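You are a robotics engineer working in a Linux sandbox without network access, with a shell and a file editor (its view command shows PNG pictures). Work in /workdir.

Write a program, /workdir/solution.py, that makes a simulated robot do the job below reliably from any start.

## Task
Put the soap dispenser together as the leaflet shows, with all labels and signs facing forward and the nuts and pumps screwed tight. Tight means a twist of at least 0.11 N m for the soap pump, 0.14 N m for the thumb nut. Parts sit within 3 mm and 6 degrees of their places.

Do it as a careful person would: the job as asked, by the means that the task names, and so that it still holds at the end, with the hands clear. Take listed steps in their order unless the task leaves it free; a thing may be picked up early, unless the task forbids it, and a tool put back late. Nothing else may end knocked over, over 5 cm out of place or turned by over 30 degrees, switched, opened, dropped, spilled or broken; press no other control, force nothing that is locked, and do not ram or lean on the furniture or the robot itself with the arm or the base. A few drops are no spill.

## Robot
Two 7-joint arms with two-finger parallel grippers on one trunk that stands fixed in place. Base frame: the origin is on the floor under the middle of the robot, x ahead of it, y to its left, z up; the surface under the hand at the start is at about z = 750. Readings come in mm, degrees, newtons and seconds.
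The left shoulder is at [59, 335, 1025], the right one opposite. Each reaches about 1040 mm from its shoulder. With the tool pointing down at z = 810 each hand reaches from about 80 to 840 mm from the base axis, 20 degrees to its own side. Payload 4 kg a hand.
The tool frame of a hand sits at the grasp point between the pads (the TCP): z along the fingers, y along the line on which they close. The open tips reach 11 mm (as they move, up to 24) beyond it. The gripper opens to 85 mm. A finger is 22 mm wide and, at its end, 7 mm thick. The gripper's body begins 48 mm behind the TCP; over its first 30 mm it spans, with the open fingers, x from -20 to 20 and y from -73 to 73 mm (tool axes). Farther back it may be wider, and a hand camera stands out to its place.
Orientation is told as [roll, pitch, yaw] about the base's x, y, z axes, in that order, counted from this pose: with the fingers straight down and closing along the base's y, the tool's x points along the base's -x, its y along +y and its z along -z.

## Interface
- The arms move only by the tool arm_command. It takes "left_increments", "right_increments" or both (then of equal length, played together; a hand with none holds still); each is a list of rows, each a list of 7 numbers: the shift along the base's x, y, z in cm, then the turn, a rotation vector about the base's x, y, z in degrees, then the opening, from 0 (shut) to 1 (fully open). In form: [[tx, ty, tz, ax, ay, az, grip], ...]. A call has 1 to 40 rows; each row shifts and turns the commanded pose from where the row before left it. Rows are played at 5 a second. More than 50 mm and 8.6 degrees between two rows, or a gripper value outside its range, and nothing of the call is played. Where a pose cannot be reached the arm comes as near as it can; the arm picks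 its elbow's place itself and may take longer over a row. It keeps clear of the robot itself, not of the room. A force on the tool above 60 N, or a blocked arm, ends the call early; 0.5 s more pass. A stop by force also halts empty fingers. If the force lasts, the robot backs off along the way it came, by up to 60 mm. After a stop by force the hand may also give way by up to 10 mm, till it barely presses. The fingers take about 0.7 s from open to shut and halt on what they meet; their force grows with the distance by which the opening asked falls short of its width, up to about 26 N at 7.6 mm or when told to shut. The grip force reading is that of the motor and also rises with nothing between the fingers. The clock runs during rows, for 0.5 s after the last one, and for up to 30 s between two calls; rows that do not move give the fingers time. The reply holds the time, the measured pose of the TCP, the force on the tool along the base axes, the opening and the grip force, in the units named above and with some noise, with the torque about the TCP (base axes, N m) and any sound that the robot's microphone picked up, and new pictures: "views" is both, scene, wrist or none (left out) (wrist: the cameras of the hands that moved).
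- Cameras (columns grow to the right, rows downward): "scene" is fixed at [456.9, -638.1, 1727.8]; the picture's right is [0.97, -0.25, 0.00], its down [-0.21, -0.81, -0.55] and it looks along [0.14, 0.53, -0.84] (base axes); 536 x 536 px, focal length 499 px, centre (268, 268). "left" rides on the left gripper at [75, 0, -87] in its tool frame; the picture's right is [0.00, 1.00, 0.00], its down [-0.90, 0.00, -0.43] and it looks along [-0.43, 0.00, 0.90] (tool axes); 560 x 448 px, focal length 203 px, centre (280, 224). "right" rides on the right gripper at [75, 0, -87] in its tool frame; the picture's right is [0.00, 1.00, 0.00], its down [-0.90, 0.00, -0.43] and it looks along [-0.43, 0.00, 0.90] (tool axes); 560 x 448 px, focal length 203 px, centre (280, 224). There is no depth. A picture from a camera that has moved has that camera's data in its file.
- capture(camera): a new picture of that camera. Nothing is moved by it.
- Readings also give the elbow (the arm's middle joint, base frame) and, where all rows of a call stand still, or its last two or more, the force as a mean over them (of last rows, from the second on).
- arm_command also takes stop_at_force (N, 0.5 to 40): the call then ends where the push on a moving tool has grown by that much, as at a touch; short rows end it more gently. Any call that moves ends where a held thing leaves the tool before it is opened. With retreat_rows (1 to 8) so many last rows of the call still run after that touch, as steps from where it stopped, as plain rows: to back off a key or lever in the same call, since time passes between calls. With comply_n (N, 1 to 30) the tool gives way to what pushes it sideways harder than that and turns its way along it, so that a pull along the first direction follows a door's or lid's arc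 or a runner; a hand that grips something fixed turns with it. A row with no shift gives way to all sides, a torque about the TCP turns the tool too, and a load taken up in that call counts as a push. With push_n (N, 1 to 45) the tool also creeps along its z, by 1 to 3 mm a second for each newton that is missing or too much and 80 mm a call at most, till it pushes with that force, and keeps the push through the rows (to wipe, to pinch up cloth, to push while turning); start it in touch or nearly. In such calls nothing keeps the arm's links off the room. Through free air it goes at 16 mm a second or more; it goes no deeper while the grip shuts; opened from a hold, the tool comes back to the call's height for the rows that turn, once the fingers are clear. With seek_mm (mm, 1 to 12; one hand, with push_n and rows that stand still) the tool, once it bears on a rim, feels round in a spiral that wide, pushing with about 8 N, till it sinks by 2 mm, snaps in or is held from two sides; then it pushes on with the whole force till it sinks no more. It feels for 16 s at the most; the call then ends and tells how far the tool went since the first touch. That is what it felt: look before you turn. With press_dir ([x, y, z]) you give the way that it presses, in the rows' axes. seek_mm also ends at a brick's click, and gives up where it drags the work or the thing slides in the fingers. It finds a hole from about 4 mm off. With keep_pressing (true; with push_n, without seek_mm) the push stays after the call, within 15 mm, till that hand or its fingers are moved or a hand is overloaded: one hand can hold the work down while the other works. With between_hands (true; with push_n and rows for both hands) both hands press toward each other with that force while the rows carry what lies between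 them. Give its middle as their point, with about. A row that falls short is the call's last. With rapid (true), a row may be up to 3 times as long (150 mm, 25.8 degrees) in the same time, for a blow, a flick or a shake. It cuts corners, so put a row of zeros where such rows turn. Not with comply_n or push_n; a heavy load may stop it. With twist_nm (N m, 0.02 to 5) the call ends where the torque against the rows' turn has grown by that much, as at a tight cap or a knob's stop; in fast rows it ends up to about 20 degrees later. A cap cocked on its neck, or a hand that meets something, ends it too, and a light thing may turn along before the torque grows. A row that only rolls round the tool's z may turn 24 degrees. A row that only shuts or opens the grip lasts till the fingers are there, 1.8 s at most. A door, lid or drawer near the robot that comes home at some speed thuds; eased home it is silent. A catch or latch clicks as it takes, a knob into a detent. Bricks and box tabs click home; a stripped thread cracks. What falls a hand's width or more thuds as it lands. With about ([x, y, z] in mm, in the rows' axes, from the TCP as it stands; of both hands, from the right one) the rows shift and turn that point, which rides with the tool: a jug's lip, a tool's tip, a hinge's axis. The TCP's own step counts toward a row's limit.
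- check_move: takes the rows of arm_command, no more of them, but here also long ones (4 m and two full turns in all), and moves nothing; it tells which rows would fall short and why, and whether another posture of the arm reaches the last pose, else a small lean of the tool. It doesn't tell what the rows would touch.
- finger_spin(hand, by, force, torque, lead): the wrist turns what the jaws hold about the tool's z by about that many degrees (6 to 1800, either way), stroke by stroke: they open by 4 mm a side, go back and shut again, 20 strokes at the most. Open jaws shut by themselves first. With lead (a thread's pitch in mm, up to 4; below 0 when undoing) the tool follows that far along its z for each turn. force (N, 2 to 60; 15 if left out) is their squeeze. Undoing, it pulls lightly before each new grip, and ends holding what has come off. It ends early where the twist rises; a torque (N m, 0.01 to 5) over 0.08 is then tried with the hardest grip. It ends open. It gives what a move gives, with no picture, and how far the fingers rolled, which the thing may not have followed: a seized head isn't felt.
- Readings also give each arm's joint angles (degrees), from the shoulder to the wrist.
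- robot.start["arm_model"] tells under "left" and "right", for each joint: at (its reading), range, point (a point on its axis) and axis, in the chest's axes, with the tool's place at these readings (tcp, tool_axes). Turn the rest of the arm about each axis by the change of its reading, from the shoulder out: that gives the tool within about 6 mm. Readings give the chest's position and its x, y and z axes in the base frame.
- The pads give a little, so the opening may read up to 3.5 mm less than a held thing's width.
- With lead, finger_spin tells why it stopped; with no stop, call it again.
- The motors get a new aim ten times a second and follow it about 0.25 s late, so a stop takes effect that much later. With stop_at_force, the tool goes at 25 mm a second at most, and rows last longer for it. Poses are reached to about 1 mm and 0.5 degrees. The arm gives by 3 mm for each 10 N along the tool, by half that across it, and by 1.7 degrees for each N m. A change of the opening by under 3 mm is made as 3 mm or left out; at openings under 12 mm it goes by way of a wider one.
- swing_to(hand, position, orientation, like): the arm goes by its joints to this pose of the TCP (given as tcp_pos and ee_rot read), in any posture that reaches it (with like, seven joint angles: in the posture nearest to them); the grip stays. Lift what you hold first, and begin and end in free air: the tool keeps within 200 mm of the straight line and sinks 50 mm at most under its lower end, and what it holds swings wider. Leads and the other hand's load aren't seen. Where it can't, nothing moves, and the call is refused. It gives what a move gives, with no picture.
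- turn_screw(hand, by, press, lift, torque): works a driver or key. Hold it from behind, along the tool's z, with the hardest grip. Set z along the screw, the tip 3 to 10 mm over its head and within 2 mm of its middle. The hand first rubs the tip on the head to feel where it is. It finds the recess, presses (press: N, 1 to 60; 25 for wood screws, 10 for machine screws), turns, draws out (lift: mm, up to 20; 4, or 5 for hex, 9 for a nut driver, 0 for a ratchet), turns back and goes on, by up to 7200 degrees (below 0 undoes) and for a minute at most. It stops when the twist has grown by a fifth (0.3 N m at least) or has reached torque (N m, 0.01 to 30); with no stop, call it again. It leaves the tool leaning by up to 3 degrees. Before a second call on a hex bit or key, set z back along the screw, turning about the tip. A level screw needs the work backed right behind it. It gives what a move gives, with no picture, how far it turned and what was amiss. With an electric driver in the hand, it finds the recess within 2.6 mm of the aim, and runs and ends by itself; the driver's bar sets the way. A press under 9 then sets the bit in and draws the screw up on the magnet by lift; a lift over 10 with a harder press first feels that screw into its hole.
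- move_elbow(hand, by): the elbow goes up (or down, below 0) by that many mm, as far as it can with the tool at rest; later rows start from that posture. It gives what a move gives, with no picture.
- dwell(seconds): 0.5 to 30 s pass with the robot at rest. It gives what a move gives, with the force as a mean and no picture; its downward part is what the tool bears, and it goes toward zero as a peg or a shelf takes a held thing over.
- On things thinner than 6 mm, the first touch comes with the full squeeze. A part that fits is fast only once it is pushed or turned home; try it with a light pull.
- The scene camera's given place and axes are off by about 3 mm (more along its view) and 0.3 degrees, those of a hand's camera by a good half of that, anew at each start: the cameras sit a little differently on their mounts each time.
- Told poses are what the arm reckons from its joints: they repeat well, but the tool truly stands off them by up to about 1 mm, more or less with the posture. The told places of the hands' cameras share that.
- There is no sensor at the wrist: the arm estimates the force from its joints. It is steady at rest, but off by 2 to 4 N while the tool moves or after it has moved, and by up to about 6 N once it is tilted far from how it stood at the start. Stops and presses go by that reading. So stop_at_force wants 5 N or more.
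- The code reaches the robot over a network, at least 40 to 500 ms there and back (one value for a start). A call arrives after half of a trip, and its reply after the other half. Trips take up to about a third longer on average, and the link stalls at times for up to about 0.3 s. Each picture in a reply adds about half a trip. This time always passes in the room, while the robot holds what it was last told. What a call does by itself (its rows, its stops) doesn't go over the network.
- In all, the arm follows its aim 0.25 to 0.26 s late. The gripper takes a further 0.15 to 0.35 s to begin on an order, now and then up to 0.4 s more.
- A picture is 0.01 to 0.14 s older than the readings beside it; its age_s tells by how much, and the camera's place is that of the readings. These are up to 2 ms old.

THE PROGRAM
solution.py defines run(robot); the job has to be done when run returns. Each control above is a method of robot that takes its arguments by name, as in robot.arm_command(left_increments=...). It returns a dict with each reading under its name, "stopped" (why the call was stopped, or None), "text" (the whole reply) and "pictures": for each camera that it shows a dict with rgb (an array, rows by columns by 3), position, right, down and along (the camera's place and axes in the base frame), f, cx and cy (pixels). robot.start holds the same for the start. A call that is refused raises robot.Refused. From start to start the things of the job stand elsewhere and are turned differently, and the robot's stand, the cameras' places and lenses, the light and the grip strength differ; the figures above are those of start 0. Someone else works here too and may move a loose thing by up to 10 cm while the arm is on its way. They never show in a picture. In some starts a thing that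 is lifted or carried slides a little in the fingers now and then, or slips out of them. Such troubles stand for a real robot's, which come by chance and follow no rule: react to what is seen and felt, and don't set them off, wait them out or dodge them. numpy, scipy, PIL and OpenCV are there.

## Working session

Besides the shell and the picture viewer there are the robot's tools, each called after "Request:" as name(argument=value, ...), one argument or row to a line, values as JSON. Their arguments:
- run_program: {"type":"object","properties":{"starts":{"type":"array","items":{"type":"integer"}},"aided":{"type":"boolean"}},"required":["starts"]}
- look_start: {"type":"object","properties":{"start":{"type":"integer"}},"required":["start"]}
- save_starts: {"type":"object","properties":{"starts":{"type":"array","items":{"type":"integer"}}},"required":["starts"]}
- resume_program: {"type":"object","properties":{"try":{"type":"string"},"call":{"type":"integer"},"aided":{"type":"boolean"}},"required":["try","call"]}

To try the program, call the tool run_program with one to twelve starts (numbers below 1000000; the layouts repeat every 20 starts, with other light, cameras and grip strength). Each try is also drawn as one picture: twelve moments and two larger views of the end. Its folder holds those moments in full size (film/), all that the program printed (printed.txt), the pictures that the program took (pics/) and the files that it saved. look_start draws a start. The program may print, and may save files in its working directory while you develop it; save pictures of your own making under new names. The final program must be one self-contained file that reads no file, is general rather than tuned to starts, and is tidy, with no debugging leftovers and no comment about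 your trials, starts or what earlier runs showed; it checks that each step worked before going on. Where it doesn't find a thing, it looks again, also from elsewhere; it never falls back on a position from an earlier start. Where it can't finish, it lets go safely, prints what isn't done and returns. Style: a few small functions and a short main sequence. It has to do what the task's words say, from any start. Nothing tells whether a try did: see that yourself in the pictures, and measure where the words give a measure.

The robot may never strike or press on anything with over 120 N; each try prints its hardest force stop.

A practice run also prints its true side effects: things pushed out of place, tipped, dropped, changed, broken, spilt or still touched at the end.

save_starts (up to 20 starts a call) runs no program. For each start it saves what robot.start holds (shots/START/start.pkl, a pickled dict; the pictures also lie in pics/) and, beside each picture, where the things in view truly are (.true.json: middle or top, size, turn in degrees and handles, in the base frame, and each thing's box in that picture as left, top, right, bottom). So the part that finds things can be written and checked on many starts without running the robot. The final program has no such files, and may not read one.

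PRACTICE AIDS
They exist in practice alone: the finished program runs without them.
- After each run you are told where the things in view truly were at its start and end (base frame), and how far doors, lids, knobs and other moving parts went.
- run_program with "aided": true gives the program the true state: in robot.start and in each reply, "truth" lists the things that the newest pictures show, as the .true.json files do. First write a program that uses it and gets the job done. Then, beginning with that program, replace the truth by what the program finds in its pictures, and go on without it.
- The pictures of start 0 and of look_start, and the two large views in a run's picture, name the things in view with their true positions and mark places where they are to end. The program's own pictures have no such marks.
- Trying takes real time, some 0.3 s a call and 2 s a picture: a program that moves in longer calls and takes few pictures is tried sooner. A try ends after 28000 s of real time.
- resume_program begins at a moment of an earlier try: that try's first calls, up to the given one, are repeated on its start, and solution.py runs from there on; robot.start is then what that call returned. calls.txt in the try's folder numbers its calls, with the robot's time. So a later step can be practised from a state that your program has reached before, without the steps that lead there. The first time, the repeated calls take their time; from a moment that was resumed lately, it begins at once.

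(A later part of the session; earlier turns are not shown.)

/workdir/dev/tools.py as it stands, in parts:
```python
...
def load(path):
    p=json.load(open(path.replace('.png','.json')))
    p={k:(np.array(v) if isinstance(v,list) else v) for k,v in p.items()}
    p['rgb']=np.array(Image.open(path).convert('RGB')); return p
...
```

View /workdir/start0/pics/000_scene.png

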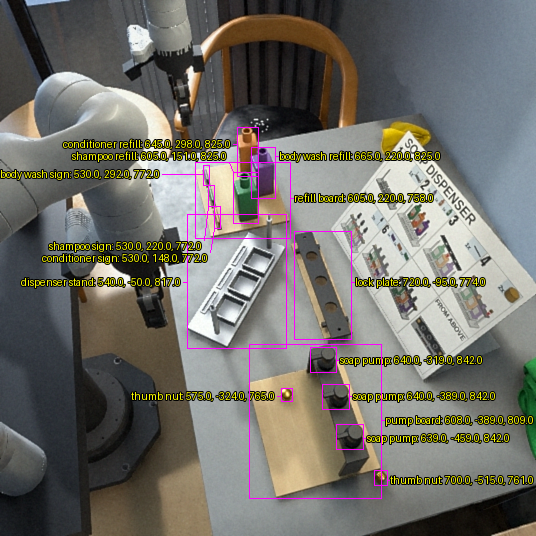

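```bash
cd /workdir && cat src/collect.py; cat tmp/f2.py; cat tmp/p3.py; cat solution.py; ls runs runs/017* | head -80; cat start0/pics/000_scene.true.json 2>/dev/null | head -50
```

```text
import numpy as np, pickle
from scipy.spatial.transform import Rotation
UP=np.array([0,0,1.])
def unit(v): return v/np.maximum(np.linalg.norm(v,axis=-1,keepdims=True),1e-9)
def frame(shift=(0,0,0),turn=(0,0,0)):
    T=np.eye(4); T[:3,3]=shift; T[:3,:3]=Rotation.from_rotvec(turn,degrees=True).as_matrix(); return T
DOWN=frame(turn=(0,180,0))
def apply(T,X): return np.asarray(X,float)@T[:3,:3].T+T[:3,3]
def between(A,B): return B[:3,3]-A[:3,3],Rotation.from_matrix(B[:3,:3]@A[:3,:3].T).as_rotvec(degrees=True)
def wrap(a): return (a+180)%360-180
def down(p,yaw): return frame(p,(0,0,yaw))@DOWN
def yaw_of(T): return np.degrees(np.arctan2(-T[0,1],T[1,1]))
class Arm:
    def __init__(s,robot,side,log):
        s.robot,s.side,s.log=robot,side,log; s.sign=1 if side=='left' else -1; s.opening=85; s.read(robot.start)
    def read(s,r):
        g=lambda n: np.array(r[f'{s.side}_{n}'])
        s.r=r; s.tool=frame(g('tcp_pos'),Rotation.from_euler('xyz',g('ee_rot'),degrees=True).as_rotvec(degrees=True))@DOWN
        s.roll=-s.sign*g('joint angles')[6]
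    def posture(s,tool):
        sh=np.array([59,335*s.sign,1025.]); w=apply(tool,(0,0,-310)); L=np.linalg.norm(w-sh); u=(w-sh)/L
        a=(421**2-314**2+L*L)/2/L; h=np.sqrt(max(421**2-a*a,0)); up=unit(UP-u*u[2])
        e=sh+a*u+h*(.94*up+.34*s.sign*np.cross(up,u)); f=unit(w-e)@tool[:3,:3]
        return np.degrees(np.arctan2(f[1],f[0])),np.degrees(np.arccos(f[2])),L
    def play(s,path,tag=None):
        rows,at=[],s.tool
        for P in path:
            d,w=between(at,P); n=int(max(np.linalg.norm(d)/48,np.linalg.norm(w)/8.4))+1
            rows+=[[*map(float,d/10/n),*map(float,w/n),s.opening/85]]*n; at=P
        rows.append([0]*6+[s.opening/85])
        for k in range(0,len(rows),40):
            kw={'views':'wrist'} if tag and k+40>=len(rows) else {}
            s.read(s.robot.arm_command(**{s.side+'_increments':rows[k:k+40]},**kw))
            if s.r['stopped'] or 'reach' in s.r['text']: print('!!',tag,s.r['stopped'],[l for l in s.r['text'].split('\n') if 'reach' in l])
        if tag:
            s.log.append((tag,s.r)); print(tag,s.side,s.tool[:3,3].round(),'yaw %.0f roll %.0f est %.0f bend %.0f L %.0f'%(yaw_of(s.tool),s.roll,*s.posture(s.tool)),s.r[s.side+'_joint angles'],s.r['time'])
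    def travel(s,p,yaw,tag=None,z=985):
        B=down(p,yaw); a,b=s.tool[:3,3].copy(),np.array(p,float); a[2]=max(a[2],z); b[2]=max(b[2],z)
        y0=yaw_of(s.tool); r=s.posture(B)[0]
        ya=wrap(y0-s.roll+180)+s.roll; yb=wrap(yaw-r+180)+r
        s.play([down(a+(b-a)*t,ya+(yb-ya)*t-180) for t in np.linspace(0,1,2+int(abs(yb-ya)/100))]+[B],tag)
    def hover(s,p,roll,tag):
        yaw=roll-s.posture(down(p,0))[0]; p=np.array(p,float)
        while s.posture(down(p,yaw))[2]>715: p[0]-=10
        s.travel(p,yaw,tag)
def run(robot):
    log=[('start',robot.start)]; L,R=Arm(robot,'left',log),Arm(robot,'right',log); rng=np.random.default_rng(int(L.tool[0,3]*10))
    seen={}
    def note(r):
        for t in r.get('truth',[]): seen[t['name'],tuple(np.round(np.array(t['centre'])/15))]=t
    def things(n):
        for _,r in log: note(r)
        return [np.array(t['centre']) for (k,_),t in seen.items() if n in k]
    R.travel((330,-430,1130),-60)
    for A in (L,R):
        k=A.sign
        for p,y in(((450,120*k,1060),90),((540,260*k,1060),180),((450,330*k,1060),270)): A.travel(p,y*k,'survey')
        c=things('stand')[0]
        for roll,g in((120,85),(0,50),(-120,20)):
            A.opening=g; A.hover((*c[:2],975),roll*k,'calib')
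        A.opening=45
        if A is L:
            for c in things(' refill'): A.hover((*c[:2],975),rng.uniform(-130,30),'bottle')
            A.opening=60; A.hover((*things('shampoo sign')[0][:2],975),rng.uniform(-130,130),'sign')
            A.travel((330,430,1130),60)
        else:
            A.opening=60; A.hover((*things('lock plate')[0][:2],975),-90,'plate')
            A.opening=45; pumps=things('soap pump'); A.hover((*pumps[0][:2],975),0,'pump')
            A.opening=40
            for c in things('thumb nut'):
                r=rng.uniform(-130,-50)
                A.hover((*c[:2],975),r,'nut')
                free=min(np.linalg.norm((c-p)[:2]) for p in pumps)>130 and c[0]<680
                low=[t for t in seen.values() if 'nut' in t['name'] and t['centre']==list(c)][0]['tilt']
                for dr in((0,90,180) if low else (0,)):
                    A.hover((*c[:2],850 if free else 945),r+dr,'nut')
    pickle.dump(log,open('log.pkl','wb'))
import sys,os,time; sys.path.insert(0,'dev')
from off import *
ns=globals(); source('abcde',ns)
tp=lambda t,z:frame((*t['centre'][:2],z),(0,0,t['yaw']))
O=lambda sh,p:(sh,p)
for n in map(int,sys.argv[1:]):
    s=Start(n,ns,['survey']); V=s.views; out=[str(n)]
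    oth=[O(STAND,s.stand['left']),O(BOARD,tp(s.t('refill board')[0],750)),O(RACK,tp(s.t('pump board')[0],750)),O(PLATE,tp(s.t('lock plate')[0],770)),O(LEAFLET,tp(s.t('leaflet')[0],750))]
    for th,mid in((Bottle('shampoo refill',BOTTLE,GREEN),67.5),(Bottle('conditioner refill',BOTTLE,ORANGE),67.5),(Bottle('wash refill',BOTTLE,PURPLE),67.5),(Nut('nut',NUT,GOLD),7)):
        t0=time.time(); R=[]; f=lambda P:min(norm(apply(P,(0,0,mid))-t['centre']) for t in s.t(th.name))
        for rest,yaws in th.rests:
            for k,P in enumerate(sweep(th,rest,yaws,V)): R.append((*judge(th,P,V,oth),k))
        R.sort(key=lambda r:-r[0])
        good=[r for r in R if f(r[1])<6]; bad=[r for r in R if f(r[1])>=15]
        out.append(f'|{th.name[:4]} '+' '.join(f'{q:.2f}({f(Q):.0f},#{k})' for q,Q,k in good[:1+(mid==7)])+' bad %.2f'%(bad[0][0] if bad else 0))
        if mid>7: oth.append(O(BOTTLE,R[0][1]))
    print(*out,flush=True)
import sys,os,time; sys.path.insert(0,'dev')
from off import *
ns=globals(); source('abcdef',ns)
E=[]
for n in range(20,40):
    log=pickle.load(open(f'data/{n}.pkl','rb'))
    for tag,r in log[1:]:
        side=list(r['pictures'])[0]; a=Arm(types.SimpleNamespace(start=r),side); p=a.posture(a.tool)
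        E.append([n,a.sign,a.roll,p[0],a.joints[5],p[1],p[2],a.joints[0],a.joints[1],a.joints[2]])
E=np.array(E); d=wrap(E[:,2]-E[:,3]); print(np.percentile(d,[0,2,10,50,90,98,100]),np.percentile(E[:,4]-E[:,5],[0,2,50,98,100]))
for lo in range(-180,180,40):
  for sg in (1,-1):
    m=(E[:,3]>lo)&(E[:,3]<lo+40)&(E[:,1]==sg)
    if m.any(): print(lo,sg,m.sum(),np.percentile(d[m],[0,50,100]))
print(E[abs(d)>25]); print((E[:,8]<0).sum(),len(E))
import numpy as np, pickle
from scipy.spatial.transform import Rotation as Rot
R0=np.diag([-1.,1,-1])
def Rz(a): return Rot.from_euler('z',a,degrees=True).as_matrix()
def Ry(a): return Rot.from_euler('y',a,degrees=True).as_matrix()
def Rx(a): return Rot.from_euler('x',a,degrees=True).as_matrix()
def pose(r,h):
    return np.array(r[h+'_tcp_pos']), Rot.from_euler('xyz',r[h+'_ee_rot'],degrees=True).as_matrix()@R0
class B:
    def __init__(s,robot):
        s.robot=robot; s.r=robot.start; s.g={h:min(1,s.r[h+'_finger_gap']/85) for h in('left','right')}; s.log=[]
    def rep(s,h,tag=''):
        r=s.r
        print(tag,'t',r['time'],h,r[h+'_tcp_pos'],r[h+'_ee_rot'],'F',r[h+'_ft_force'],'T',r[h+'_ft_torque'],'gap',r[h+'_finger_gap'],r[h+'_grip_force'],'q7',r[h+'_joint angles'][6],(r['stopped'] or '')[:90])
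        for l in r['text'].split('\n'):
            k=l.split(':')[0]
            if not l.startswith(('left_','right_','chest','time','stopped')) and 'allow a turn' not in l: print('    >',l)
        s.log.append((tag,r))
    def go(s,h,p,R,g=None,views=None,step=40,tag='',**kw):
        if g is not None: s.g[h]=g
        g=s.g[h]
        p0,Rr=pose(s.r,h)
        d=np.array(p)-p0; w=Rot.from_matrix(R@Rr.T).as_rotvec(degrees=True)
        n=int(max(np.linalg.norm(d)/step,np.linalg.norm(w)/7,0))+1
        rows=[[*(d/10/n),*(w/n),g]]*n+[[0]*6+[g]]
        if views: kw['views']=views
        s.r=s.robot.arm_command(**{h+'_increments':[[float(v) for v in r] for r in rows]},**kw)
        s.rep(h,tag)
    def rows(s,h,rows,tag='',**kw):
        s.r=s.robot.arm_command(**{h+'_increments':[[float(v) for v in r] for r in rows]},**kw); s.g[h]=rows[-1][6]
        s.rep(h,tag)
    def grip(s,h,g,**kw): s.rows(h,[[0]*6+[g]]*2,tag='grip',**kw)
    def call(s,h,name,**kw):
        s.r=getattr(s.robot,name)(hand=h,**kw); s.rep(h,name)
    def cap(s,c,tag=''):
        r=s.robot.capture(camera=c); s.log.append((tag,r)); return r
    def look(s,h,target,dist,yaw,elev,tag='look'):
        a=np.radians(yaw); e=np.radians(elev)
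        al=np.array([np.cos(a)*np.cos(e),np.sin(a)*np.cos(e),-np.sin(e)])
        R=Rz(yaw)@Ry(-(64.4-elev))@R0
        c=np.array(target)-al*dist
        s.go(h,c-R@np.array([75,0,-87]),R,views='wrist',tag=tag)
    def truth(s,names=None):
        r=s.cap('scene')
        for t in r.get('truth',[]):
            if names is None or any(n in t['name'] for n in names): print('   truth',t['name'],t['centre'],t['yaw'],t['tilt'])
    def save(s): pickle.dump(s.log,open('log.pkl','wb'))
S=np.array([540.15,-49.76,750.]); RS=Rz(-131)
st=lambda x,y,z: S+RS@np.array([x,y,z])
def tip(gap): return np.sqrt(57.5**2-(gap/2-5.7)**2)-33
Y=lambda a: Rz(a)@R0
Z=lambda z: np.array([0,0,z])
def down(b,h,d,f=8,tag='down',step=5):
    n=int(np.ceil(d/step)); b.rows(h,[[0,0,-d/n/10,0,0,0,b.g[h]]]*n,tag=tag,stop_at_force=f)
def at(b,h,p,R,tag=''):
    b.go(h,p,R,tag=tag); b.go(h,p,R,tag=tag)
def run(robot):
    b=B(robot); h='left'; b.rep=lambda *a:None
    b.go('right',[400,-500,1120],Y(-60))
    b.go(h,[480,50,1000],Y(50),g=1)
    for (x,y,z),dist,yaw,el in (((0,-35,16),150,-41,40),((0,-35,16),135,-41,65),((0,-30,16),140,49,75),((0,10,25),150,139,60),((0,-30,16),150,139,50),((0,-35,16),160,-11,30)):
        p,R=pose(b.r,h); b.go(h,[p[0],p[1],980],R)
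        a=np.radians(yaw); e=np.radians(el)
        al=np.array([np.cos(a)*np.cos(e),np.sin(a)*np.cos(e),-np.sin(e)])
        R=Rz(yaw)@Ry(-(64.4-el))@R0
        c=st(x,y,z)-al*dist; p=c-R@np.array([75,0,-87])
        b.go(h,[p[0],p[1],980],R); b.go(h,p,R,views='wrist',stop_at_force=10); b.log.append(('close',b.r))
    b.save()
runs:
002_start13
003_start0
004_start0
005_start0
006_start0
007_start0
008_start0
009_start0
010_start0
011_start0
012_start0
013_start0
014_start20
014_start22
015_start21
015_start23
015_start24
015_start25
015_start26
015_start27
015_start28
015_start29
015_start30
015_start31
015_start32
015_start33
016_start34
016_start35
016_start36
016_start37
016_start38
016_start39
017_start0

runs/017_start0:
calls.txt
film
film.png
log.pkl
pics
printed.txt
solution.py
```

```bash
cd /workdir && cat > tmp/lay.py <<'E'
import sys; sys.path.insert(0,'dev')
from off import *
for n in range(20,40):
    log=pickle.load(open(f'data/{n}.pkl','rb')); seen={}
    for tag,r in log:
        for t in r.get('truth',[]):
            if not any(k==t['name'] and np.linalg.norm(np.subtract(u['centre'],t['centre']))<15 for (k,_),u in seen.items()): seen[t['name'],len(seen)]=t
    T=list(seen.values())
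    f=lambda nm:' '.join('%d,%d,%d/%d/%d'%(*t['centre'],t['yaw'],t['tilt']) for t in T if nm in t['name'])
    print(n-20,'St',f('stand'),'Bd',f('refill board'),'Rk',f('pump board'),'Pl',f('lock plate'),'Lf',f('leaflet'),'\n    Bt',f(' refill'),'Nt',f('nut'))
print(sorted({t['name'] for t in T})); print(T[0])
E
OMP_NUM_THREADS=1 python3 tmp/lay.py
```

```text
0 St 540,-50,817/-131/0 Bd 605,220,758/-90/0 Rk 608,-389,809/-90/0 Pl 720,-95,774/-90/0 Lf 920,-139,883/-82/0 
    Bt 605,151,825/-177/0 645,298,825/-95/0 665,220,825/-87/0 Nt 700,-515,761/26/86 575,-324,765/157/0
1 St 470,-117,817/92/0 Bd 502,208,758/-89/0 Rk 501,-409,809/-99/0 Pl 600,-83,774/-83/0 Lf 808,-133,883/-95/0 
    Bt 533,130,825/-83/0 541,287,825/-94/0 562,209,825/-86/0 Nt 417,-482,765/130/0 582,-524,765/60/0
2 St 407,-11,817/-103/0 Bd 455,320,758/-90/0 Rk 474,-320,809/-92/0 Pl 549,-5,774/-96/0 Lf 769,-12,883/-74/0 
    Bt 484,214,825/97/0 495,398,825/-95/0 633,275,774/-18/90 Nt 305,-388,757/-42/0 565,-267,765/-156/0
3 St 377,-69,817/-123/0 Bd 455,220,758/-90/0 Rk 470,-372,809/-96/0 Pl 565,-89,774/-87/0 Lf 755,-184,883/-98/0 
    Bt 435,199,825/74/0 495,298,825/-95/0 515,220,825/-87/0 Nt 369,-470,765/-142/0 346,-393,757/-119/0
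4 St 430,54,817/-112/0 Bd 505,370,758/-90/0 Rk 426,-231,809/-90/0 Pl 634,59,774/-90/0 Lf 805,30,883/-97/0 
    Bt 560,166,779/-177/90 545,448,825/-95/0 565,370,825/-87/0 Nt 456,-370,757/76/0 408,-369,757/0/0
5 St 449,-38,817/-81/0 Bd 505,270,758/-90/0 Rk 504,-380,809/-82/0 Pl 616,-19,774/-80/0 Lf 810,-139,883/-85/0 
    Bt 474,162,825/81/0 545,348,825/-95/0 565,270,825/-87/0 Nt 440,-473,765/37/0 500,-238,757/-119/0
6 St 427,-35,817/-135/0 Bd 505,320,758/-90/0 Rk 500,-308,809/-89/0 Pl 628,-22,774/-92/0 Lf 813,-55,883/-87/0 
    Bt 543,128,774/178/90 545,398,825/-95/0 565,320,825/-87/0 Nt 614,-331,757/27/0 631,-262,757/38/0
7 St 406,-62,817/96/0 Bd 405,270,758/-90/0 Rk 450,-369,809/-80/0 Pl 520,-45,774/-90/0 Lf 714,-118,883/-80/0 
    Bt 471,170,825/-169/0 445,348,825/-95/0 465,270,825/-87/0 Nt 404,-360,765/137/0 414,-470,765/156/0
8 St 453,-29,817/100/0 Bd 505,270,758/-90/0 Rk 518,-356,809/-103/0 Pl 605,-13,774/-77/0 Lf 821,-84,883/-81/0 
    Bt 585,193,825/130/0 545,348,825/-95/0 565,270,825/-87/0 Nt 447,-294,765/-6/0 410,-421,765/3/0
9 St 488,-113,817/61/0 Bd 555,170,758/-90/0 Rk 585,-423,809/-95/0 Pl 660,-141,774/-90/0 Lf 846,-217,883/-87/0 
    Bt 541,178,825/117/0 717,132,817/87/0 615,170,825/-87/0 Nt 447,-340,757/10/0 450,-414,757/-53/0
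10 St 388,-97,817/-89/0 Bd 455,220,758/-90/0 Rk 455,-405,809/-90/0 Pl 539,-58,774/-91/0 Lf 751,-161,883/-90/0 
    Bt 447,132,825/-164/0 495,298,825/-95/0 515,220,825/-87/0 Nt 510,-285,762/179/27 357,-281,761/-173/86
11 St 330,-76,817/-138/0 Bd 405,220,758/-90/0 Rk 431,-383,809/-103/0 Pl 520,-95,774/-90/0 Lf 721,-155,883/-77/0 
    Bt 392,215,825/68/0 445,298,825/-95/0 465,220,825/-87/0 Nt 276,-298,757/-115/0 423,-316,765/-93/0
12 St 360,-35,817/91/0 Bd 405,270,758/-90/0 Rk 388,-395,809/-96/0 Pl 526,-33,774/-87/0 Lf 696,-65,883/-86/0 
    Bt 461,76,778/-179/90 445,348,825/-95/0 465,270,825/-87/0 Nt 285,-289,761/-94/86 485,-240,757/-132/0
13 St 558,-24,817/-88/0 Bd 555,320,758/-90/0 Rk 566,-332,809/-99/0 Pl 702,-46,774/-81/0 Lf 874,-40,883/-90/0 
    Bt 542,256,825/-1/0 595,398,825/-95/0 615,320,825/-87/0 Nt 664,-348,765/45/0 489,-216,765/167/0
14 St 494,-58,817/-51/0 Bd 555,220,758/-90/0 Rk 575,-396,809/-90/0 Pl 682,-92,774/-90/0 Lf 860,-121,883/-82/0 
    Bt 545,210,825/-81/0 595,298,825/-95/0 615,220,825/-87/0 Nt 485,-525,757/-119/0 509,-309,765/-163/0
15 St 386,-96,817/105/0 Bd 454,204,758/-90/0 Rk 489,-394,809/-91/0 Pl 557,-78,774/-88/0 Lf 766,-131,883/-86/0 
    Bt 484,126,825/-84/0 494,282,825/-95/0 514,204,825/-87/0 Nt 410,-485,765/139/0 490,-523,757/172/0
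16 St 529,-120,817/-78/0 Bd 555,220,758/-90/0 Rk 558,-425,809/-99/0 Pl 664,-110,774/-93/0 Lf 843,-100,883/-87/0 
    Bt 646,125,825/18/0 595,298,825/-95/0 615,220,825/-87/0 Nt 636,-488,765/-92/0 489,-419,765/-175/0
17 St 333,-16,817/-61/0 Bd 405,320,758/-90/0 Rk 385,-315,809/-101/0 Pl 501,-7,774/-90/0 Lf 712,-18,883/-93/0 
    Bt 470,237,825/-84/0 445,398,825/-95/0 465,320,825/-87/0 Nt 310,-236,765/171/0 514,-421,757/123/0
18 St 441,35,817/-118/0 Bd 505,370,758/-90/0 Rk 491,-285,809/-102/0 Pl 612,63,774/-90/0 Lf 806,-19,883/-95/0 
    Bt 490,289,825/110/0 545,448,825/-95/0 565,370,825/-87/0 Nt 406,-365,765/53/0 593,-278,765/-2/0
19 St 469,-6,817/-88/0 Bd 505,320,758/-90/0 Rk 489,-342,809/-103/0 Pl 597,-8,774/-82/0 Lf 820,-76,883/-106/0 
    Bt 604,243,825/53/0 545,398,825/-95/0 565,320,825/-87/0 Nt 588,-299,765/-101/0 480,-269,765/17/0
['body wash refill', 'body wash sign', 'conditioner refill', 'conditioner sign', 'dispenser leaflet', 'dispenser stand', 'lock plate', 'plate rest', 'pump board', 'refill board', 'shampoo refill', 'shampoo sign', 'soap pump', 'thumb nut']
{'name': 'dispenser stand', 'centre': [469.0, -6.0, 817.0], 'size': [290.0, 100.0, 135.0], 'yaw': -88.0, 'tilt': 0, 'foot_top_z': [750.0, 885.0]}
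```

```bash
cd /workdir && ls runs/017_start0/pics | head; head -c 600 runs/017_start0/calls.txt; echo; cat runs/017_start0/pics/*left.json | head -c 700; echo; du -sh runs; df -h /workdir | tail -1; for r in 009 010 011 012 013; do echo == $r; cut -c1-210 runs/${r}_start0/printed.txt | tail -32; done | head -150
```

```text
000_left.json
000_left.png
000_right.json
000_right.png
000_scene.json
000_scene.png
006_left.json
006_left.png
010_left.json
010_left.png
1 2.6 s arm_command
2 5.0 s arm_command
3 6.0 s arm_command
4 9.6 s arm_command
5 17.0 s arm_command
6 18.9 s arm_command
7 20.5 s arm_command
8 28.5 s arm_command
9 30.4 s arm_command
10 33.8 s arm_command
11 41.7 s arm_command
12 43.6 s arm_command
13 47.2 s arm_command
14 54.2 s arm_command
15 56.0 s arm_command
16 57.2 s arm_command
17 64.6 s arm_command
18 66.5 s arm_command
19 71.7 s arm_command
20 79.0 s arm_command

{"position": [422.4, 220.4, 1142.9], "right": [-0.0014, 1.0, 0.0011], "down": [0.9019, 0.0009, 0.432], "along": [0.432, 0.0016, -0.9019], "f": 202.9, "cx": 280.0, "cy": 224.0, "age_s": 0.12}{"position": [426.9, 48.2, 862.8], "right": [0.6544, 0.7562, 0.0063], "down": [0.4827, -0.4241, 0.7663], "along": [0.582, -0.4985, -0.6425], "f": 202.9, "cx": 280.0, "cy": 224.0, "age_s": 0.1}{"position": [471.7, 10.5, 889.3], "right": [0.6555, 0.7551, 0.0035], "down": [0.6844, -0.5962, 0.4196], "along": [0.319, -0.2727, -0.9077], "f": 202.9, "cx": 280.0, "cy": 224.0, "age_s": 0.107}{"position": [494.3, -57.5, 901.7], "right": [-0.7569, 0.6536, 0.0002], "down": [0.6315, 0.7313, 0.2578], "along": [0.1684, 
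793M	runs
/dev/vda        252G  2.3G   79G   3% /
== 009
96.73800849914551
   truth thumb nut [700.0, -515.0, 761.0] 26.0 86
   truth thumb nut [469.0, -154.0, 883.0] -119.0 0
finger_spin t 325.3 right [469.0, -154.4, 904.7] [-0.5, 0.7, 159.1] F [-1.8, 0.8, 0.3] T [-0.27, -0.25, -0.21] gap 32.8 0.1 q7 -33.1 the twist at the wrist rose to the torque asked for
    > fingers rolled: 2.0
    > strokes: 2
27.974382400512695
   truth thumb nut [700.0, -515.0, 761.0] 26.0 86
   truth thumb nut [469.0, -154.0, 883.0] -123.0 0
finger_spin t 342.0 right [469.9, -153.8, 904.5] [-0.5, -0.5, 68.5] F [-0.6, 1.1, 0.8] T [-0.25, -0.07, -0.12] gap 32.8 0.1 q7 -116.5 
    > fingers rolled: 90.0
    > strokes: 3
   truth thumb nut [700.0, -515.0, 761.0] 26.0 86
   truth thumb nut [469.0, -154.0, 883.0] -124.0 0
done t 346.1 right [469.4, -154.2, 973.8] [-0.1, -0.6, -35.6] F [-1.1, 1.9, 1.5] T [-0.37, -0.08, -0.15] gap 32.8 0.1 q7 -175.4 
    > right hand out of reach, approached as far as the arm can: row 16 (row 16: joint 6, 7 at its end (1 is at the shoulder); short by 4.0 mm and 6.0 degrees)
 t 348.2 right [620.1, -321.3, 1000.6] [0.2, 0.2, -0.1] F [-1.7, 1.3, 1.6] T [-0.27, -0.2, -0.16] gap 59.5 0.1 q7 -144.4 
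 t 349.6 right [648.0, -319.3, 893.1] [0.0, -0.2, -0.2] F [-1.0, 2.5, 1.4] T [-0.47, -0.02, -0.19] gap 59.5 0.1 q7 -142.7 
 t 350.6 right [648.3, -318.5, 894.1] [0.0, -0.2, -0.1] F [0.0, 2.9, 1.1] T [-0.54, 0.11, -0.21] gap 59.5 0.1 q7 -142.8 
grip t 352.2 right [648.5, -318.7, 893.8] [0.1, 0.1, -0.1] F [-1.0, 2.2, 1.3] T [-0.34, -0.03, -0.22] gap 32.0 25.9 q7 -143.0 
held t 353.8 right [647.3, -319.8, 1028.8] [-0.1, 0.0, 0.4] F [-0.9, 1.4, 0.2] T [-0.26, -0.02, -0.2] gap 32.0 25.5 q7 -150.6 
over t 355.7 right [556.7, -187.3, 1034.9] [-0.1, -0.3, -26.1] F [-1.2, 0.9, 0.6] T [-0.23, -0.12, -0.12] gap 32.0 26.0 q7 -175.3 
    > right hand out of reach, approached as far as the arm can: row 5 (row 5: joint 6, 7 at its end (1 is at the shoulder); short by 18.0 mm and 3.0 degrees)
 t 356.5 right [554.7, -187.0, 1035.0] [0.3, -0.3, -26.4] F [0.3, 0.3, 0.4] T [-0.11, 0.12, -0.11] gap 32.0 25.7 q7 -175.2 
    > right hand out of reach, approached as far as the arm can: row 1 (row 1: joint 6, 7 at its end (1 is at the shoulder); short by 28.0 mm and 5.0 degrees)
 t 357.3 right [552.9, -185.1, 1033.9] [0.1, -0.3, -26.4] F [0.0, 0.2, 1.4] T [-0.15, 0.01, -0.14] gap 32.0 25.6 q7 -175.2 
    > right hand out of reach, approached as far as the arm can: row 1 (row 1: joint 6, 7 at its end (1 is at the shoulder); short by 27.0 mm and 5.0 degrees)
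down t 363.1 right [552.7, -184.8, 908.5] [0.3, -0.3, -26.8] F [-0.8, 0.7, 1.5] T [-0.21, -0.1, -0.25] gap 32.0 25.5 q7 -171.9 
   truth dispenser stand [540.0, -50.0, 817.0] -131.0 0
   truth soap pump [545.0, -181.0, 857.0] -117.0 1
   truth soap pump [640.0, -389.0, 842.0] -90.0 0
   truth soap pump [639.0, -459.0, 842.0] -90.0 0
== 010
 t 359.6 right [647.9, -320.1, 1028.4] [-0.2, 0.0, -29.9] F [-1.2, 1.3, 0.6] T [-0.23, -0.16, -0.08] gap 32.0 25.5 q7 132.8 
over t 361.9 right [505.7, -112.5, 1040.2] [0.2, 0.3, 0.0] F [-0.2, 1.5, 1.4] T [-0.32, 0.04, -0.11] gap 32.0 25.6 q7 131.9 
 t 362.9 right [507.2, -113.0, 1029.3] [0.0, -0.2, 0.0] F [-0.7, 0.3, 1.2] T [-0.1, -0.08, -0.18] gap 32.0 26.0 q7 131.4 
 t 363.9 right [506.0, -112.7, 1029.3] [0.0, -0.2, 0.0] F [-0.2, 1.2, 1.5] T [-0.24, 0.01, -0.15] gap 32.0 26.0 q7 131.3 
down t 369.7 right [506.2, -113.4, 913.3] [0.0, -0.2, 0.0] F [-2.1, -0.5, 1.3] T [-0.1, -0.23, -0.06] gap 32.0 25.6 q7 126.1 stopped in row 25 (right hand): the force on the tool changed by as much as was asked
   truth [498.0, -113.0, 862.0] -90.0 0
turn t 371.9 right [506.3, -113.9, 912.8] [0.0, -0.1, -59.9] F [-0.6, 2.3, 1.5] T [-0.16, -0.04, -0.2] gap 32.0 26.2 q7 90.9 
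turn t 373.0 right [506.7, -114.7, 912.8] [-0.2, 0.0, -77.6] F [-0.6, 1.7, 1.9] T [-0.22, -0.08, -0.17] gap 32.0 25.1 q7 80.4 stopped in row 3 (right hand): the torque grew by the amount asked; the commanded po
   truth [504.0, -106.0, 861.0] -167.0 1
== 011
[506.3, -113.0, 913.2] [0.2, -0.2, -9.7] [-0.8, 1.2, 1.6] [-0.33, -0.11, -0.15] [] [([506.0, -113.0, 830.0], -132.0, 0), ([498.0, -111.0, 861.0], -99.0, 0)]
[506.4, -113.2, 913.1] [0.2, -0.1, -19.7] [-0.6, 2.1, 2.4] [-0.37, -0.09, -0.12] [] 
[506.5, -113.0, 913.0] [0.1, -0.1, -29.9] [-1.5, 2.7, 2.2] [-0.44, -0.16, -0.21] [] 
[506.5, -113.0, 913.0] [0.0, -0.1, -39.9] [-1.5, 0.9, 1.7] [-0.25, -0.17, -0.11] [] [([506.0, -113.0, 830.0], -132.0, 0), ([500.0, -107.0, 861.0], -130.0, 0)]
[506.5, -113.2, 912.9] [0.0, -0.1, -49.7] [-1.3, 1.3, 1.2] [-0.3, -0.25, -0.23] [] 
[506.5, -113.1, 912.8] [0.0, -0.1, -59.9] [-1.0, 1.0, 0.7] [-0.36, -0.16, -0.12] [] 
[506.5, -113.3, 912.7] [0.0, -0.1, -69.7] [-1.3, 1.7, 0.1] [-0.37, -0.13, -0.2] [] [([506.0, -113.0, 830.0], -132.0, 0), ([503.0, -105.0, 861.0], -159.0, 0)]
[506.3, -113.1, 912.9] [-0.1, -0.1, -79.9] [-0.4, 0.5, 0.3] [-0.22, -0.04, -0.21] [] 
[506.3, -113.3, 912.9] [-0.1, -0.1, -89.8] [-0.1, 1.3, 0.9] [-0.42, 0.05, -0.12] [] 
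[506.3, -113.3, 912.8] [-0.1, 0.0, -99.7] [-2.1, 2.2, 0.6] [-0.35, -0.24, -0.06] [] [([506.0, -113.0, 830.0], -132.0, 0), ([507.0, -105.0, 861.0], 171.0, 0)]
[506.3, -113.4, 912.7] [-0.2, -0.1, -109.8] [-1.3, 1.1, 0.9] [-0.29, -0.13, -0.08] [] 
[506.3, -113.5, 912.7] [-0.3, -0.1, -120.0] [-0.7, 1.4, 1.0] [-0.31, -0.13, -0.22] [] 
[505.6, -113.3, 912.2] [0.0, 0.0, -129.8] [-0.8, 1.1, 1.3] [-0.13, -0.03, -0.07] [] [([505.0, -113.0, 830.0], -132.0, 0), ([511.0, -107.0, 861.0], 140.0, 0)]
[505.7, -113.4, 912.2] [-0.1, -0.1, -139.8] [-1.1, 1.8, 2.0] [-0.39, -0.05, -0.12] [] 
[505.7, -113.4, 912.1] [-0.1, -0.1, -149.8] [0.1, 2.2, 1.3] [-0.41, 0.07, -0.21] [] 
[505.7, -113.5, 912.0] [-0.2, -0.1, -159.6] [-0.3, 1.2, 0.8] [-0.25, 0.0, -0.08] [] [([506.0, -113.0, 830.0], -132.0, 0), ([513.0, -110.0, 860.0], 111.0, 0)]
== 012
180 911.9 -179.8 1.9 -0.06 [] [([540.0, -50.0, 817.0], -131.0), ([506.0, -113.0, 830.0], -132.0), ([514.0, -113.0, 860.0], 90.0)]
360 910.3 -179.8 0.5 -0.04 [] [([540.0, -50.0, 817.0], -131.0), ([506.0, -113.0, 830.0], -131.0), ([499.0, -113.0, 859.0], -89.0)]
540 908.3 -179.7 1.2 -0.22 [] [([540.0, -50.0, 817.0], -131.0), ([505.0, -113.0, 830.0], -132.0), ([513.0, -113.0, 857.0], 91.0)]
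720 906.6 -179.2 0.8 0.1 [] [([540.0, -50.0, 817.0], -131.0), ([506.0, -112.0, 830.0], -132.0), ([498.0, -113.0, 856.0], -89.0)]
740 907.0 -18.9 2.0 0.28 [] [([540.0, -50.0, 817.0], -131.0), ([505.0, -113.0, 830.0], -132.0), ([497.0, -113.0, 856.0], -91.0)]
760 906.7 -39.4 1.5 -0.08 [] [([540.0, -50.0, 817.0], -131.0), ([505.0, -112.0, 830.0], -132.0), ([497.0, -112.0, 856.0], -91.0)]
780 906.9 -59.1 1.7 0.3 [] [([540.0, -50.0, 817.0], -131.0), ([505.0, -112.0, 830.0], -132.0), ([497.0, -111.0, 856.0], -91.0)]
800 907.1 -78.8 6.0 0.6 [] [([537.0, -47.0, 817.0], -133.0), ([501.0, -108.0, 830.0], -134.0), ([494.0, -107.0, 856.0], -93.0)]
820 907.4 -99.5 8.2 0.04 [] [([541.0, -40.0, 817.0], -135.0), ([503.0, -99.0, 830.0], -136.0), ([496.0, -98.0, 856.0], -95.0)]
840 905.3 -119.6 3.1 -0.01 [] [([552.0, -32.0, 817.0], -133.0), ([516.0, -92.0, 830.0], -133.0), ([509.0, -92.0, 856.0], -92.0)]
860 906.9 -139.6 1.5 -0.08 ['stopped in row 3 (right hand): the held thing left the tool; the commanded pose is now the measured one'] [([552.0, -32.0, 817.0], -133.0), ([516.0, -93.0, 830.0], -134.0), ([508.0,
880 907.8 -159.4 3.7 -0.1 [] [([552.0, -32.0, 817.0], -133.0), ([516.0, -93.0, 830.0], -133.0), ([509.0, -92.0, 856.0], -92.0)]
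900 908.5 -179.3 6.8 -0.01 [] [([552.0, -32.0, 817.0], -133.0), ([517.0, -93.0, 830.0], -133.0), ([509.0, -92.0, 856.0], -92.0)]
920 910.8 -17.9 13.3 0.43 [] [([559.0, -20.0, 819.0], -136.0)]
== 013
x+.3 11.5 [500.0, -100.0, 979.1] [0.2, 0.0, -89.9] [-0.8, 1.6, 2.2] [-0.36, -0.21, -0.04] 43.4 [295.9, -324.9, 1372.9] [329.6, 419.7, 1150.4]
x+.3 12.3 [500.0, -100.0, 979.1] [0.2, 0.0, -89.9] [-0.8, 1.6, 2.2] [-0.36, -0.22, -0.04] 43.4 [295.9, -324.9, 1372.9] [329.6, 419.7, 1150.4]
x+.3 13.2 [501.0, -100.4, 979.2] [0.2, 0.0, -89.9] [-1.3, 1.3, 1.6] [-0.31, -0.26, -0.06] 43.5 [295.9, -324.9, 1372.9] [329.6, 419.7, 1150.4]
x+.3 13.9 [500.5, -100.1, 979.4] [0.2, 0.0, -89.9] [-1.4, 1.7, 1.9] [-0.37, -0.24, -0.04] 43.5 [295.9, -324.0, 1373.0] [329.6, 419.7, 1150.4]
x+.3 14.8 [501.7, -100.5, 979.5] [0.2, 0.0, -89.9] [-2.2, 2.1, 1.3] [-0.41, -0.41, -0.05] 43.6 [297.2, -323.9, 1373.1] [329.6, 419.7, 1150.4]
rz+.2 15.6 [501.6, -100.5, 979.5] [0.2, 0.0, -89.9] [-2.2, 2.1, 1.3] [-0.41, -0.4, -0.04] 43.6 [297.2, -323.9, 1373.1] [329.6, 419.7, 1150.4]
rz+.2 16.4 [501.6, -100.5, 979.5] [0.2, 0.0, -89.9] [-2.2, 2.1, 1.3] [-0.41, -0.41, -0.04] 43.6 [297.2, -323.9, 1373.1] [329.6, 419.7, 1150.4]
rz+.2 17.2 [501.6, -100.5, 979.6] [0.2, 0.0, -89.4] [-2.0, 2.0, 1.1] [-0.41, -0.35, -0.03] 44.0 [297.1, -325.1, 1372.9] [329.6, 419.7, 1150.4]
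rz+.2 18.0 [501.5, -100.5, 979.4] [0.2, 0.0, -89.4] [-2.0, 2.0, 1.2] [-0.41, -0.34, -0.02] 44.0 [297.1, -325.1, 1372.9] [329.6, 419.7, 1150.4]
z-10 18.8 [501.6, -100.0, 969.4] [0.2, 0.0, -89.3] [-1.0, 1.5, 2.4] [-0.29, -0.16, -0.07] 43.6 [300.0, -323.9, 1370.0] [329.6, 419.7, 1150.4]
z-10 19.6 [500.6, -99.9, 959.2] [0.2, 0.0, -89.3] [-1.0, 1.5, 1.9] [-0.34, -0.2, -0.04] 43.2 [303.1, -322.9, 1369.0] [329.6, 419.7, 1150.4]
z-10 20.4 [501.2, -99.8, 949.4] [0.2, 0.0, -89.4] [-0.4, 0.6, 2.6] [-0.23, -0.06, -0.2] 42.8 [306.0, -323.0, 1366.1] [329.6, 419.7, 1150.4]
z-10 21.2 [501.1, -99.7, 939.4] [0.2, 0.0, -89.3] [-0.7, 1.8, 2.5] [-0.36, -0.08, -0.05] 42.5 [309.9, -322.0, 1364.0] [329.6, 419.7, 1150.4]
z+10 wait 22.6 [500.5, -100.1, 949.4] [0.2, 0.0, -89.4] [-0.6, 2.4, 0.5] [-0.38, -0.09, -0.14] 42.9 [306.0, -322.9, 1365.8] [329.6, 419.7, 1150.4]
z+10 wait 24.0 [501.4, -100.1, 958.8] [0.2, 0.0, -89.4] [0.2, 1.6, 1.3] [-0.39, 0.19, -0.09] 43.3 [303.1, -323.1, 1369.0] [329.6, 419.7, 1150.4]
z+10 wait 25.4 [501.6, -99.9, 969.5] [0.2, 0.0, -89.4] [-0.1, 1.1, 0.4] [-0.24, 0.1, -0.11] 43.8 [299.1, -323.2, 1371.0] [329.6, 419.7, 1150.4]
z+10 wait 26.9 [501.3, -99.9, 979.4] [0.2, 0.0, -89.4] [0.2, 0.6, 0.1] [-0.11, 0.13, -0.19] 44.2 [296.0, -324.2, 1372.9] [329.6, 419.7, 1150.4]
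z-10 guard 27.9 [501.5, -100.0, 969.2] [0.2, 0.0, -89.4] [0.1, 1.0, 2.4] [-0.26, 0.08, -0.12] 43.1 [301.8, -326.2, 1368.9] [329.6, 419.7, 1150.4]
z-10 guard 28.9 [501.3, -99.7, 959.0] [0.2, 0.0, -89.4] [-0.4, 1.2, 2.3] [-0.2, -0.03, 0.07] 42.7 [304.9, -325.0, 1367.0] [329.6, 419.7, 1150.4]
z-10 guard 29.9 [501.3, -99.6, 949.2] [0.2, 0.0, -89.4] [0.2, 0.9, 1.9] [-0.2, -0.02, -0.01] 42.3 [308.1, -325.0, 1365.0] [329.6, 419.7, 1150.4]
go 30.9 [500.4, -100.6, 980.3] [-0.3, 0.1, -89.8] [0.0, 1.5, 0.6] [-0.24, 0.03, -0.18] 43.6 [298.0, -326.1, 1371.7] [329.6, 419.8, 1150.4]
go 31.9 [499.3, -100.3, 980.1] [0.2, 0.0, -89.8] [-0.3, 2.1, 1.7] [-0.42, -0.07, -0.04] 43.2 [295.9, -326.1, 1373.1] [329.6, 419.7, 1150.4]
go 32.9 [500.4, -99.4, 980.2] [0.1, 0.0, -90.4] [-0.5, 1.9, 2.8] [-0.39, -0.13, -0.01] 42.7 [297.1, -325.1, 1373.0] [329.6, 419.7, 1150.4]
go 33.9 [500.0, -99.6, 980.1] [-0.3, 0.1, -89.8] [-0.5, 2.3, 2.7] [-0.42, -0.08, -0.06] 43.5 [299.0, -325.8, 1371.1] [329.6, 419.7, 1150.4]
[[0, 0, 0, 0, 0, -200, 1]] {'stopped': None, 'text': 'every row is in reach', 'every row is in reach': '', 'truth': [{'name': 'dispenser stand', 'centre': [540.0, -50.0, 817.0], 'size': [290.0, 100.0, 135.0], '
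[[0, 0, 0, 0, 0, 200, 1]] {'stopped': None, 'text': 'right hand would fall short: row 1 (row 1: joint 6, 7 at its end (1 is at the shoulder); short by 1.0 mm and 32.0 degrees; another posture of the arm reaches
[[0, 0, 0, 0, 0, -100, 1], [0, 0, 0, 0, 0, -100, 1], [0, 0, 0, 0, 0, -100, 1]] {'stopped': None, 'text': 'right hand would fall short: row 3 (row 3: joint 6, 7 at its end (1 is at the shoulder); short by 1.0 mm
[[0, 0, 0, 0, 0, 100, 1], [0, 0, 0, 0, 0, 100, 1]] {'stopped': None, 'text': 'right hand would fall short: row 2 (row 2: joint 6, 7 at its end (1 is at the shoulder); short by 1.0 mm and 32.0 degrees; another p
[[30, 0, 10, 0, 0, 0, 1]] {'stopped': None, 'text': 'right hand would fall short: row 1 (row 1: joint 4 at its end (1 is at the shoulder); short by 129.0 mm and 0.0 degrees; no clear posture reaches the last po
[[0, 40, 0, 0, 0, 0, 1]] {'stopped': None, 'text': 'right hand would fall short: row 1 (row 1: joint 4 at its end (1 is at the shoulder); short by 101.0 mm and 0.0 degrees; no clear posture reaches the last pos
[[-17, 52, 17, 0, 0, 0, 1]] {'stopped': None, 'text': 'right hand would fall short: row 1 (row 1: joint 4, 6 at its end (1 is at the shoulder); short by 227.0 mm and 1.0 degrees; no clear posture reaches the la
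after checks 35.3 [500.0, -99.7, 980.1] [-0.3, 0.1, -89.8] [-0.6, 2.2, 2.7] [-0.41, -0.08, -0.06] 43.5 [297.8, -325.9, 1371.9] [329.6, 419.7, 1150.4]
```

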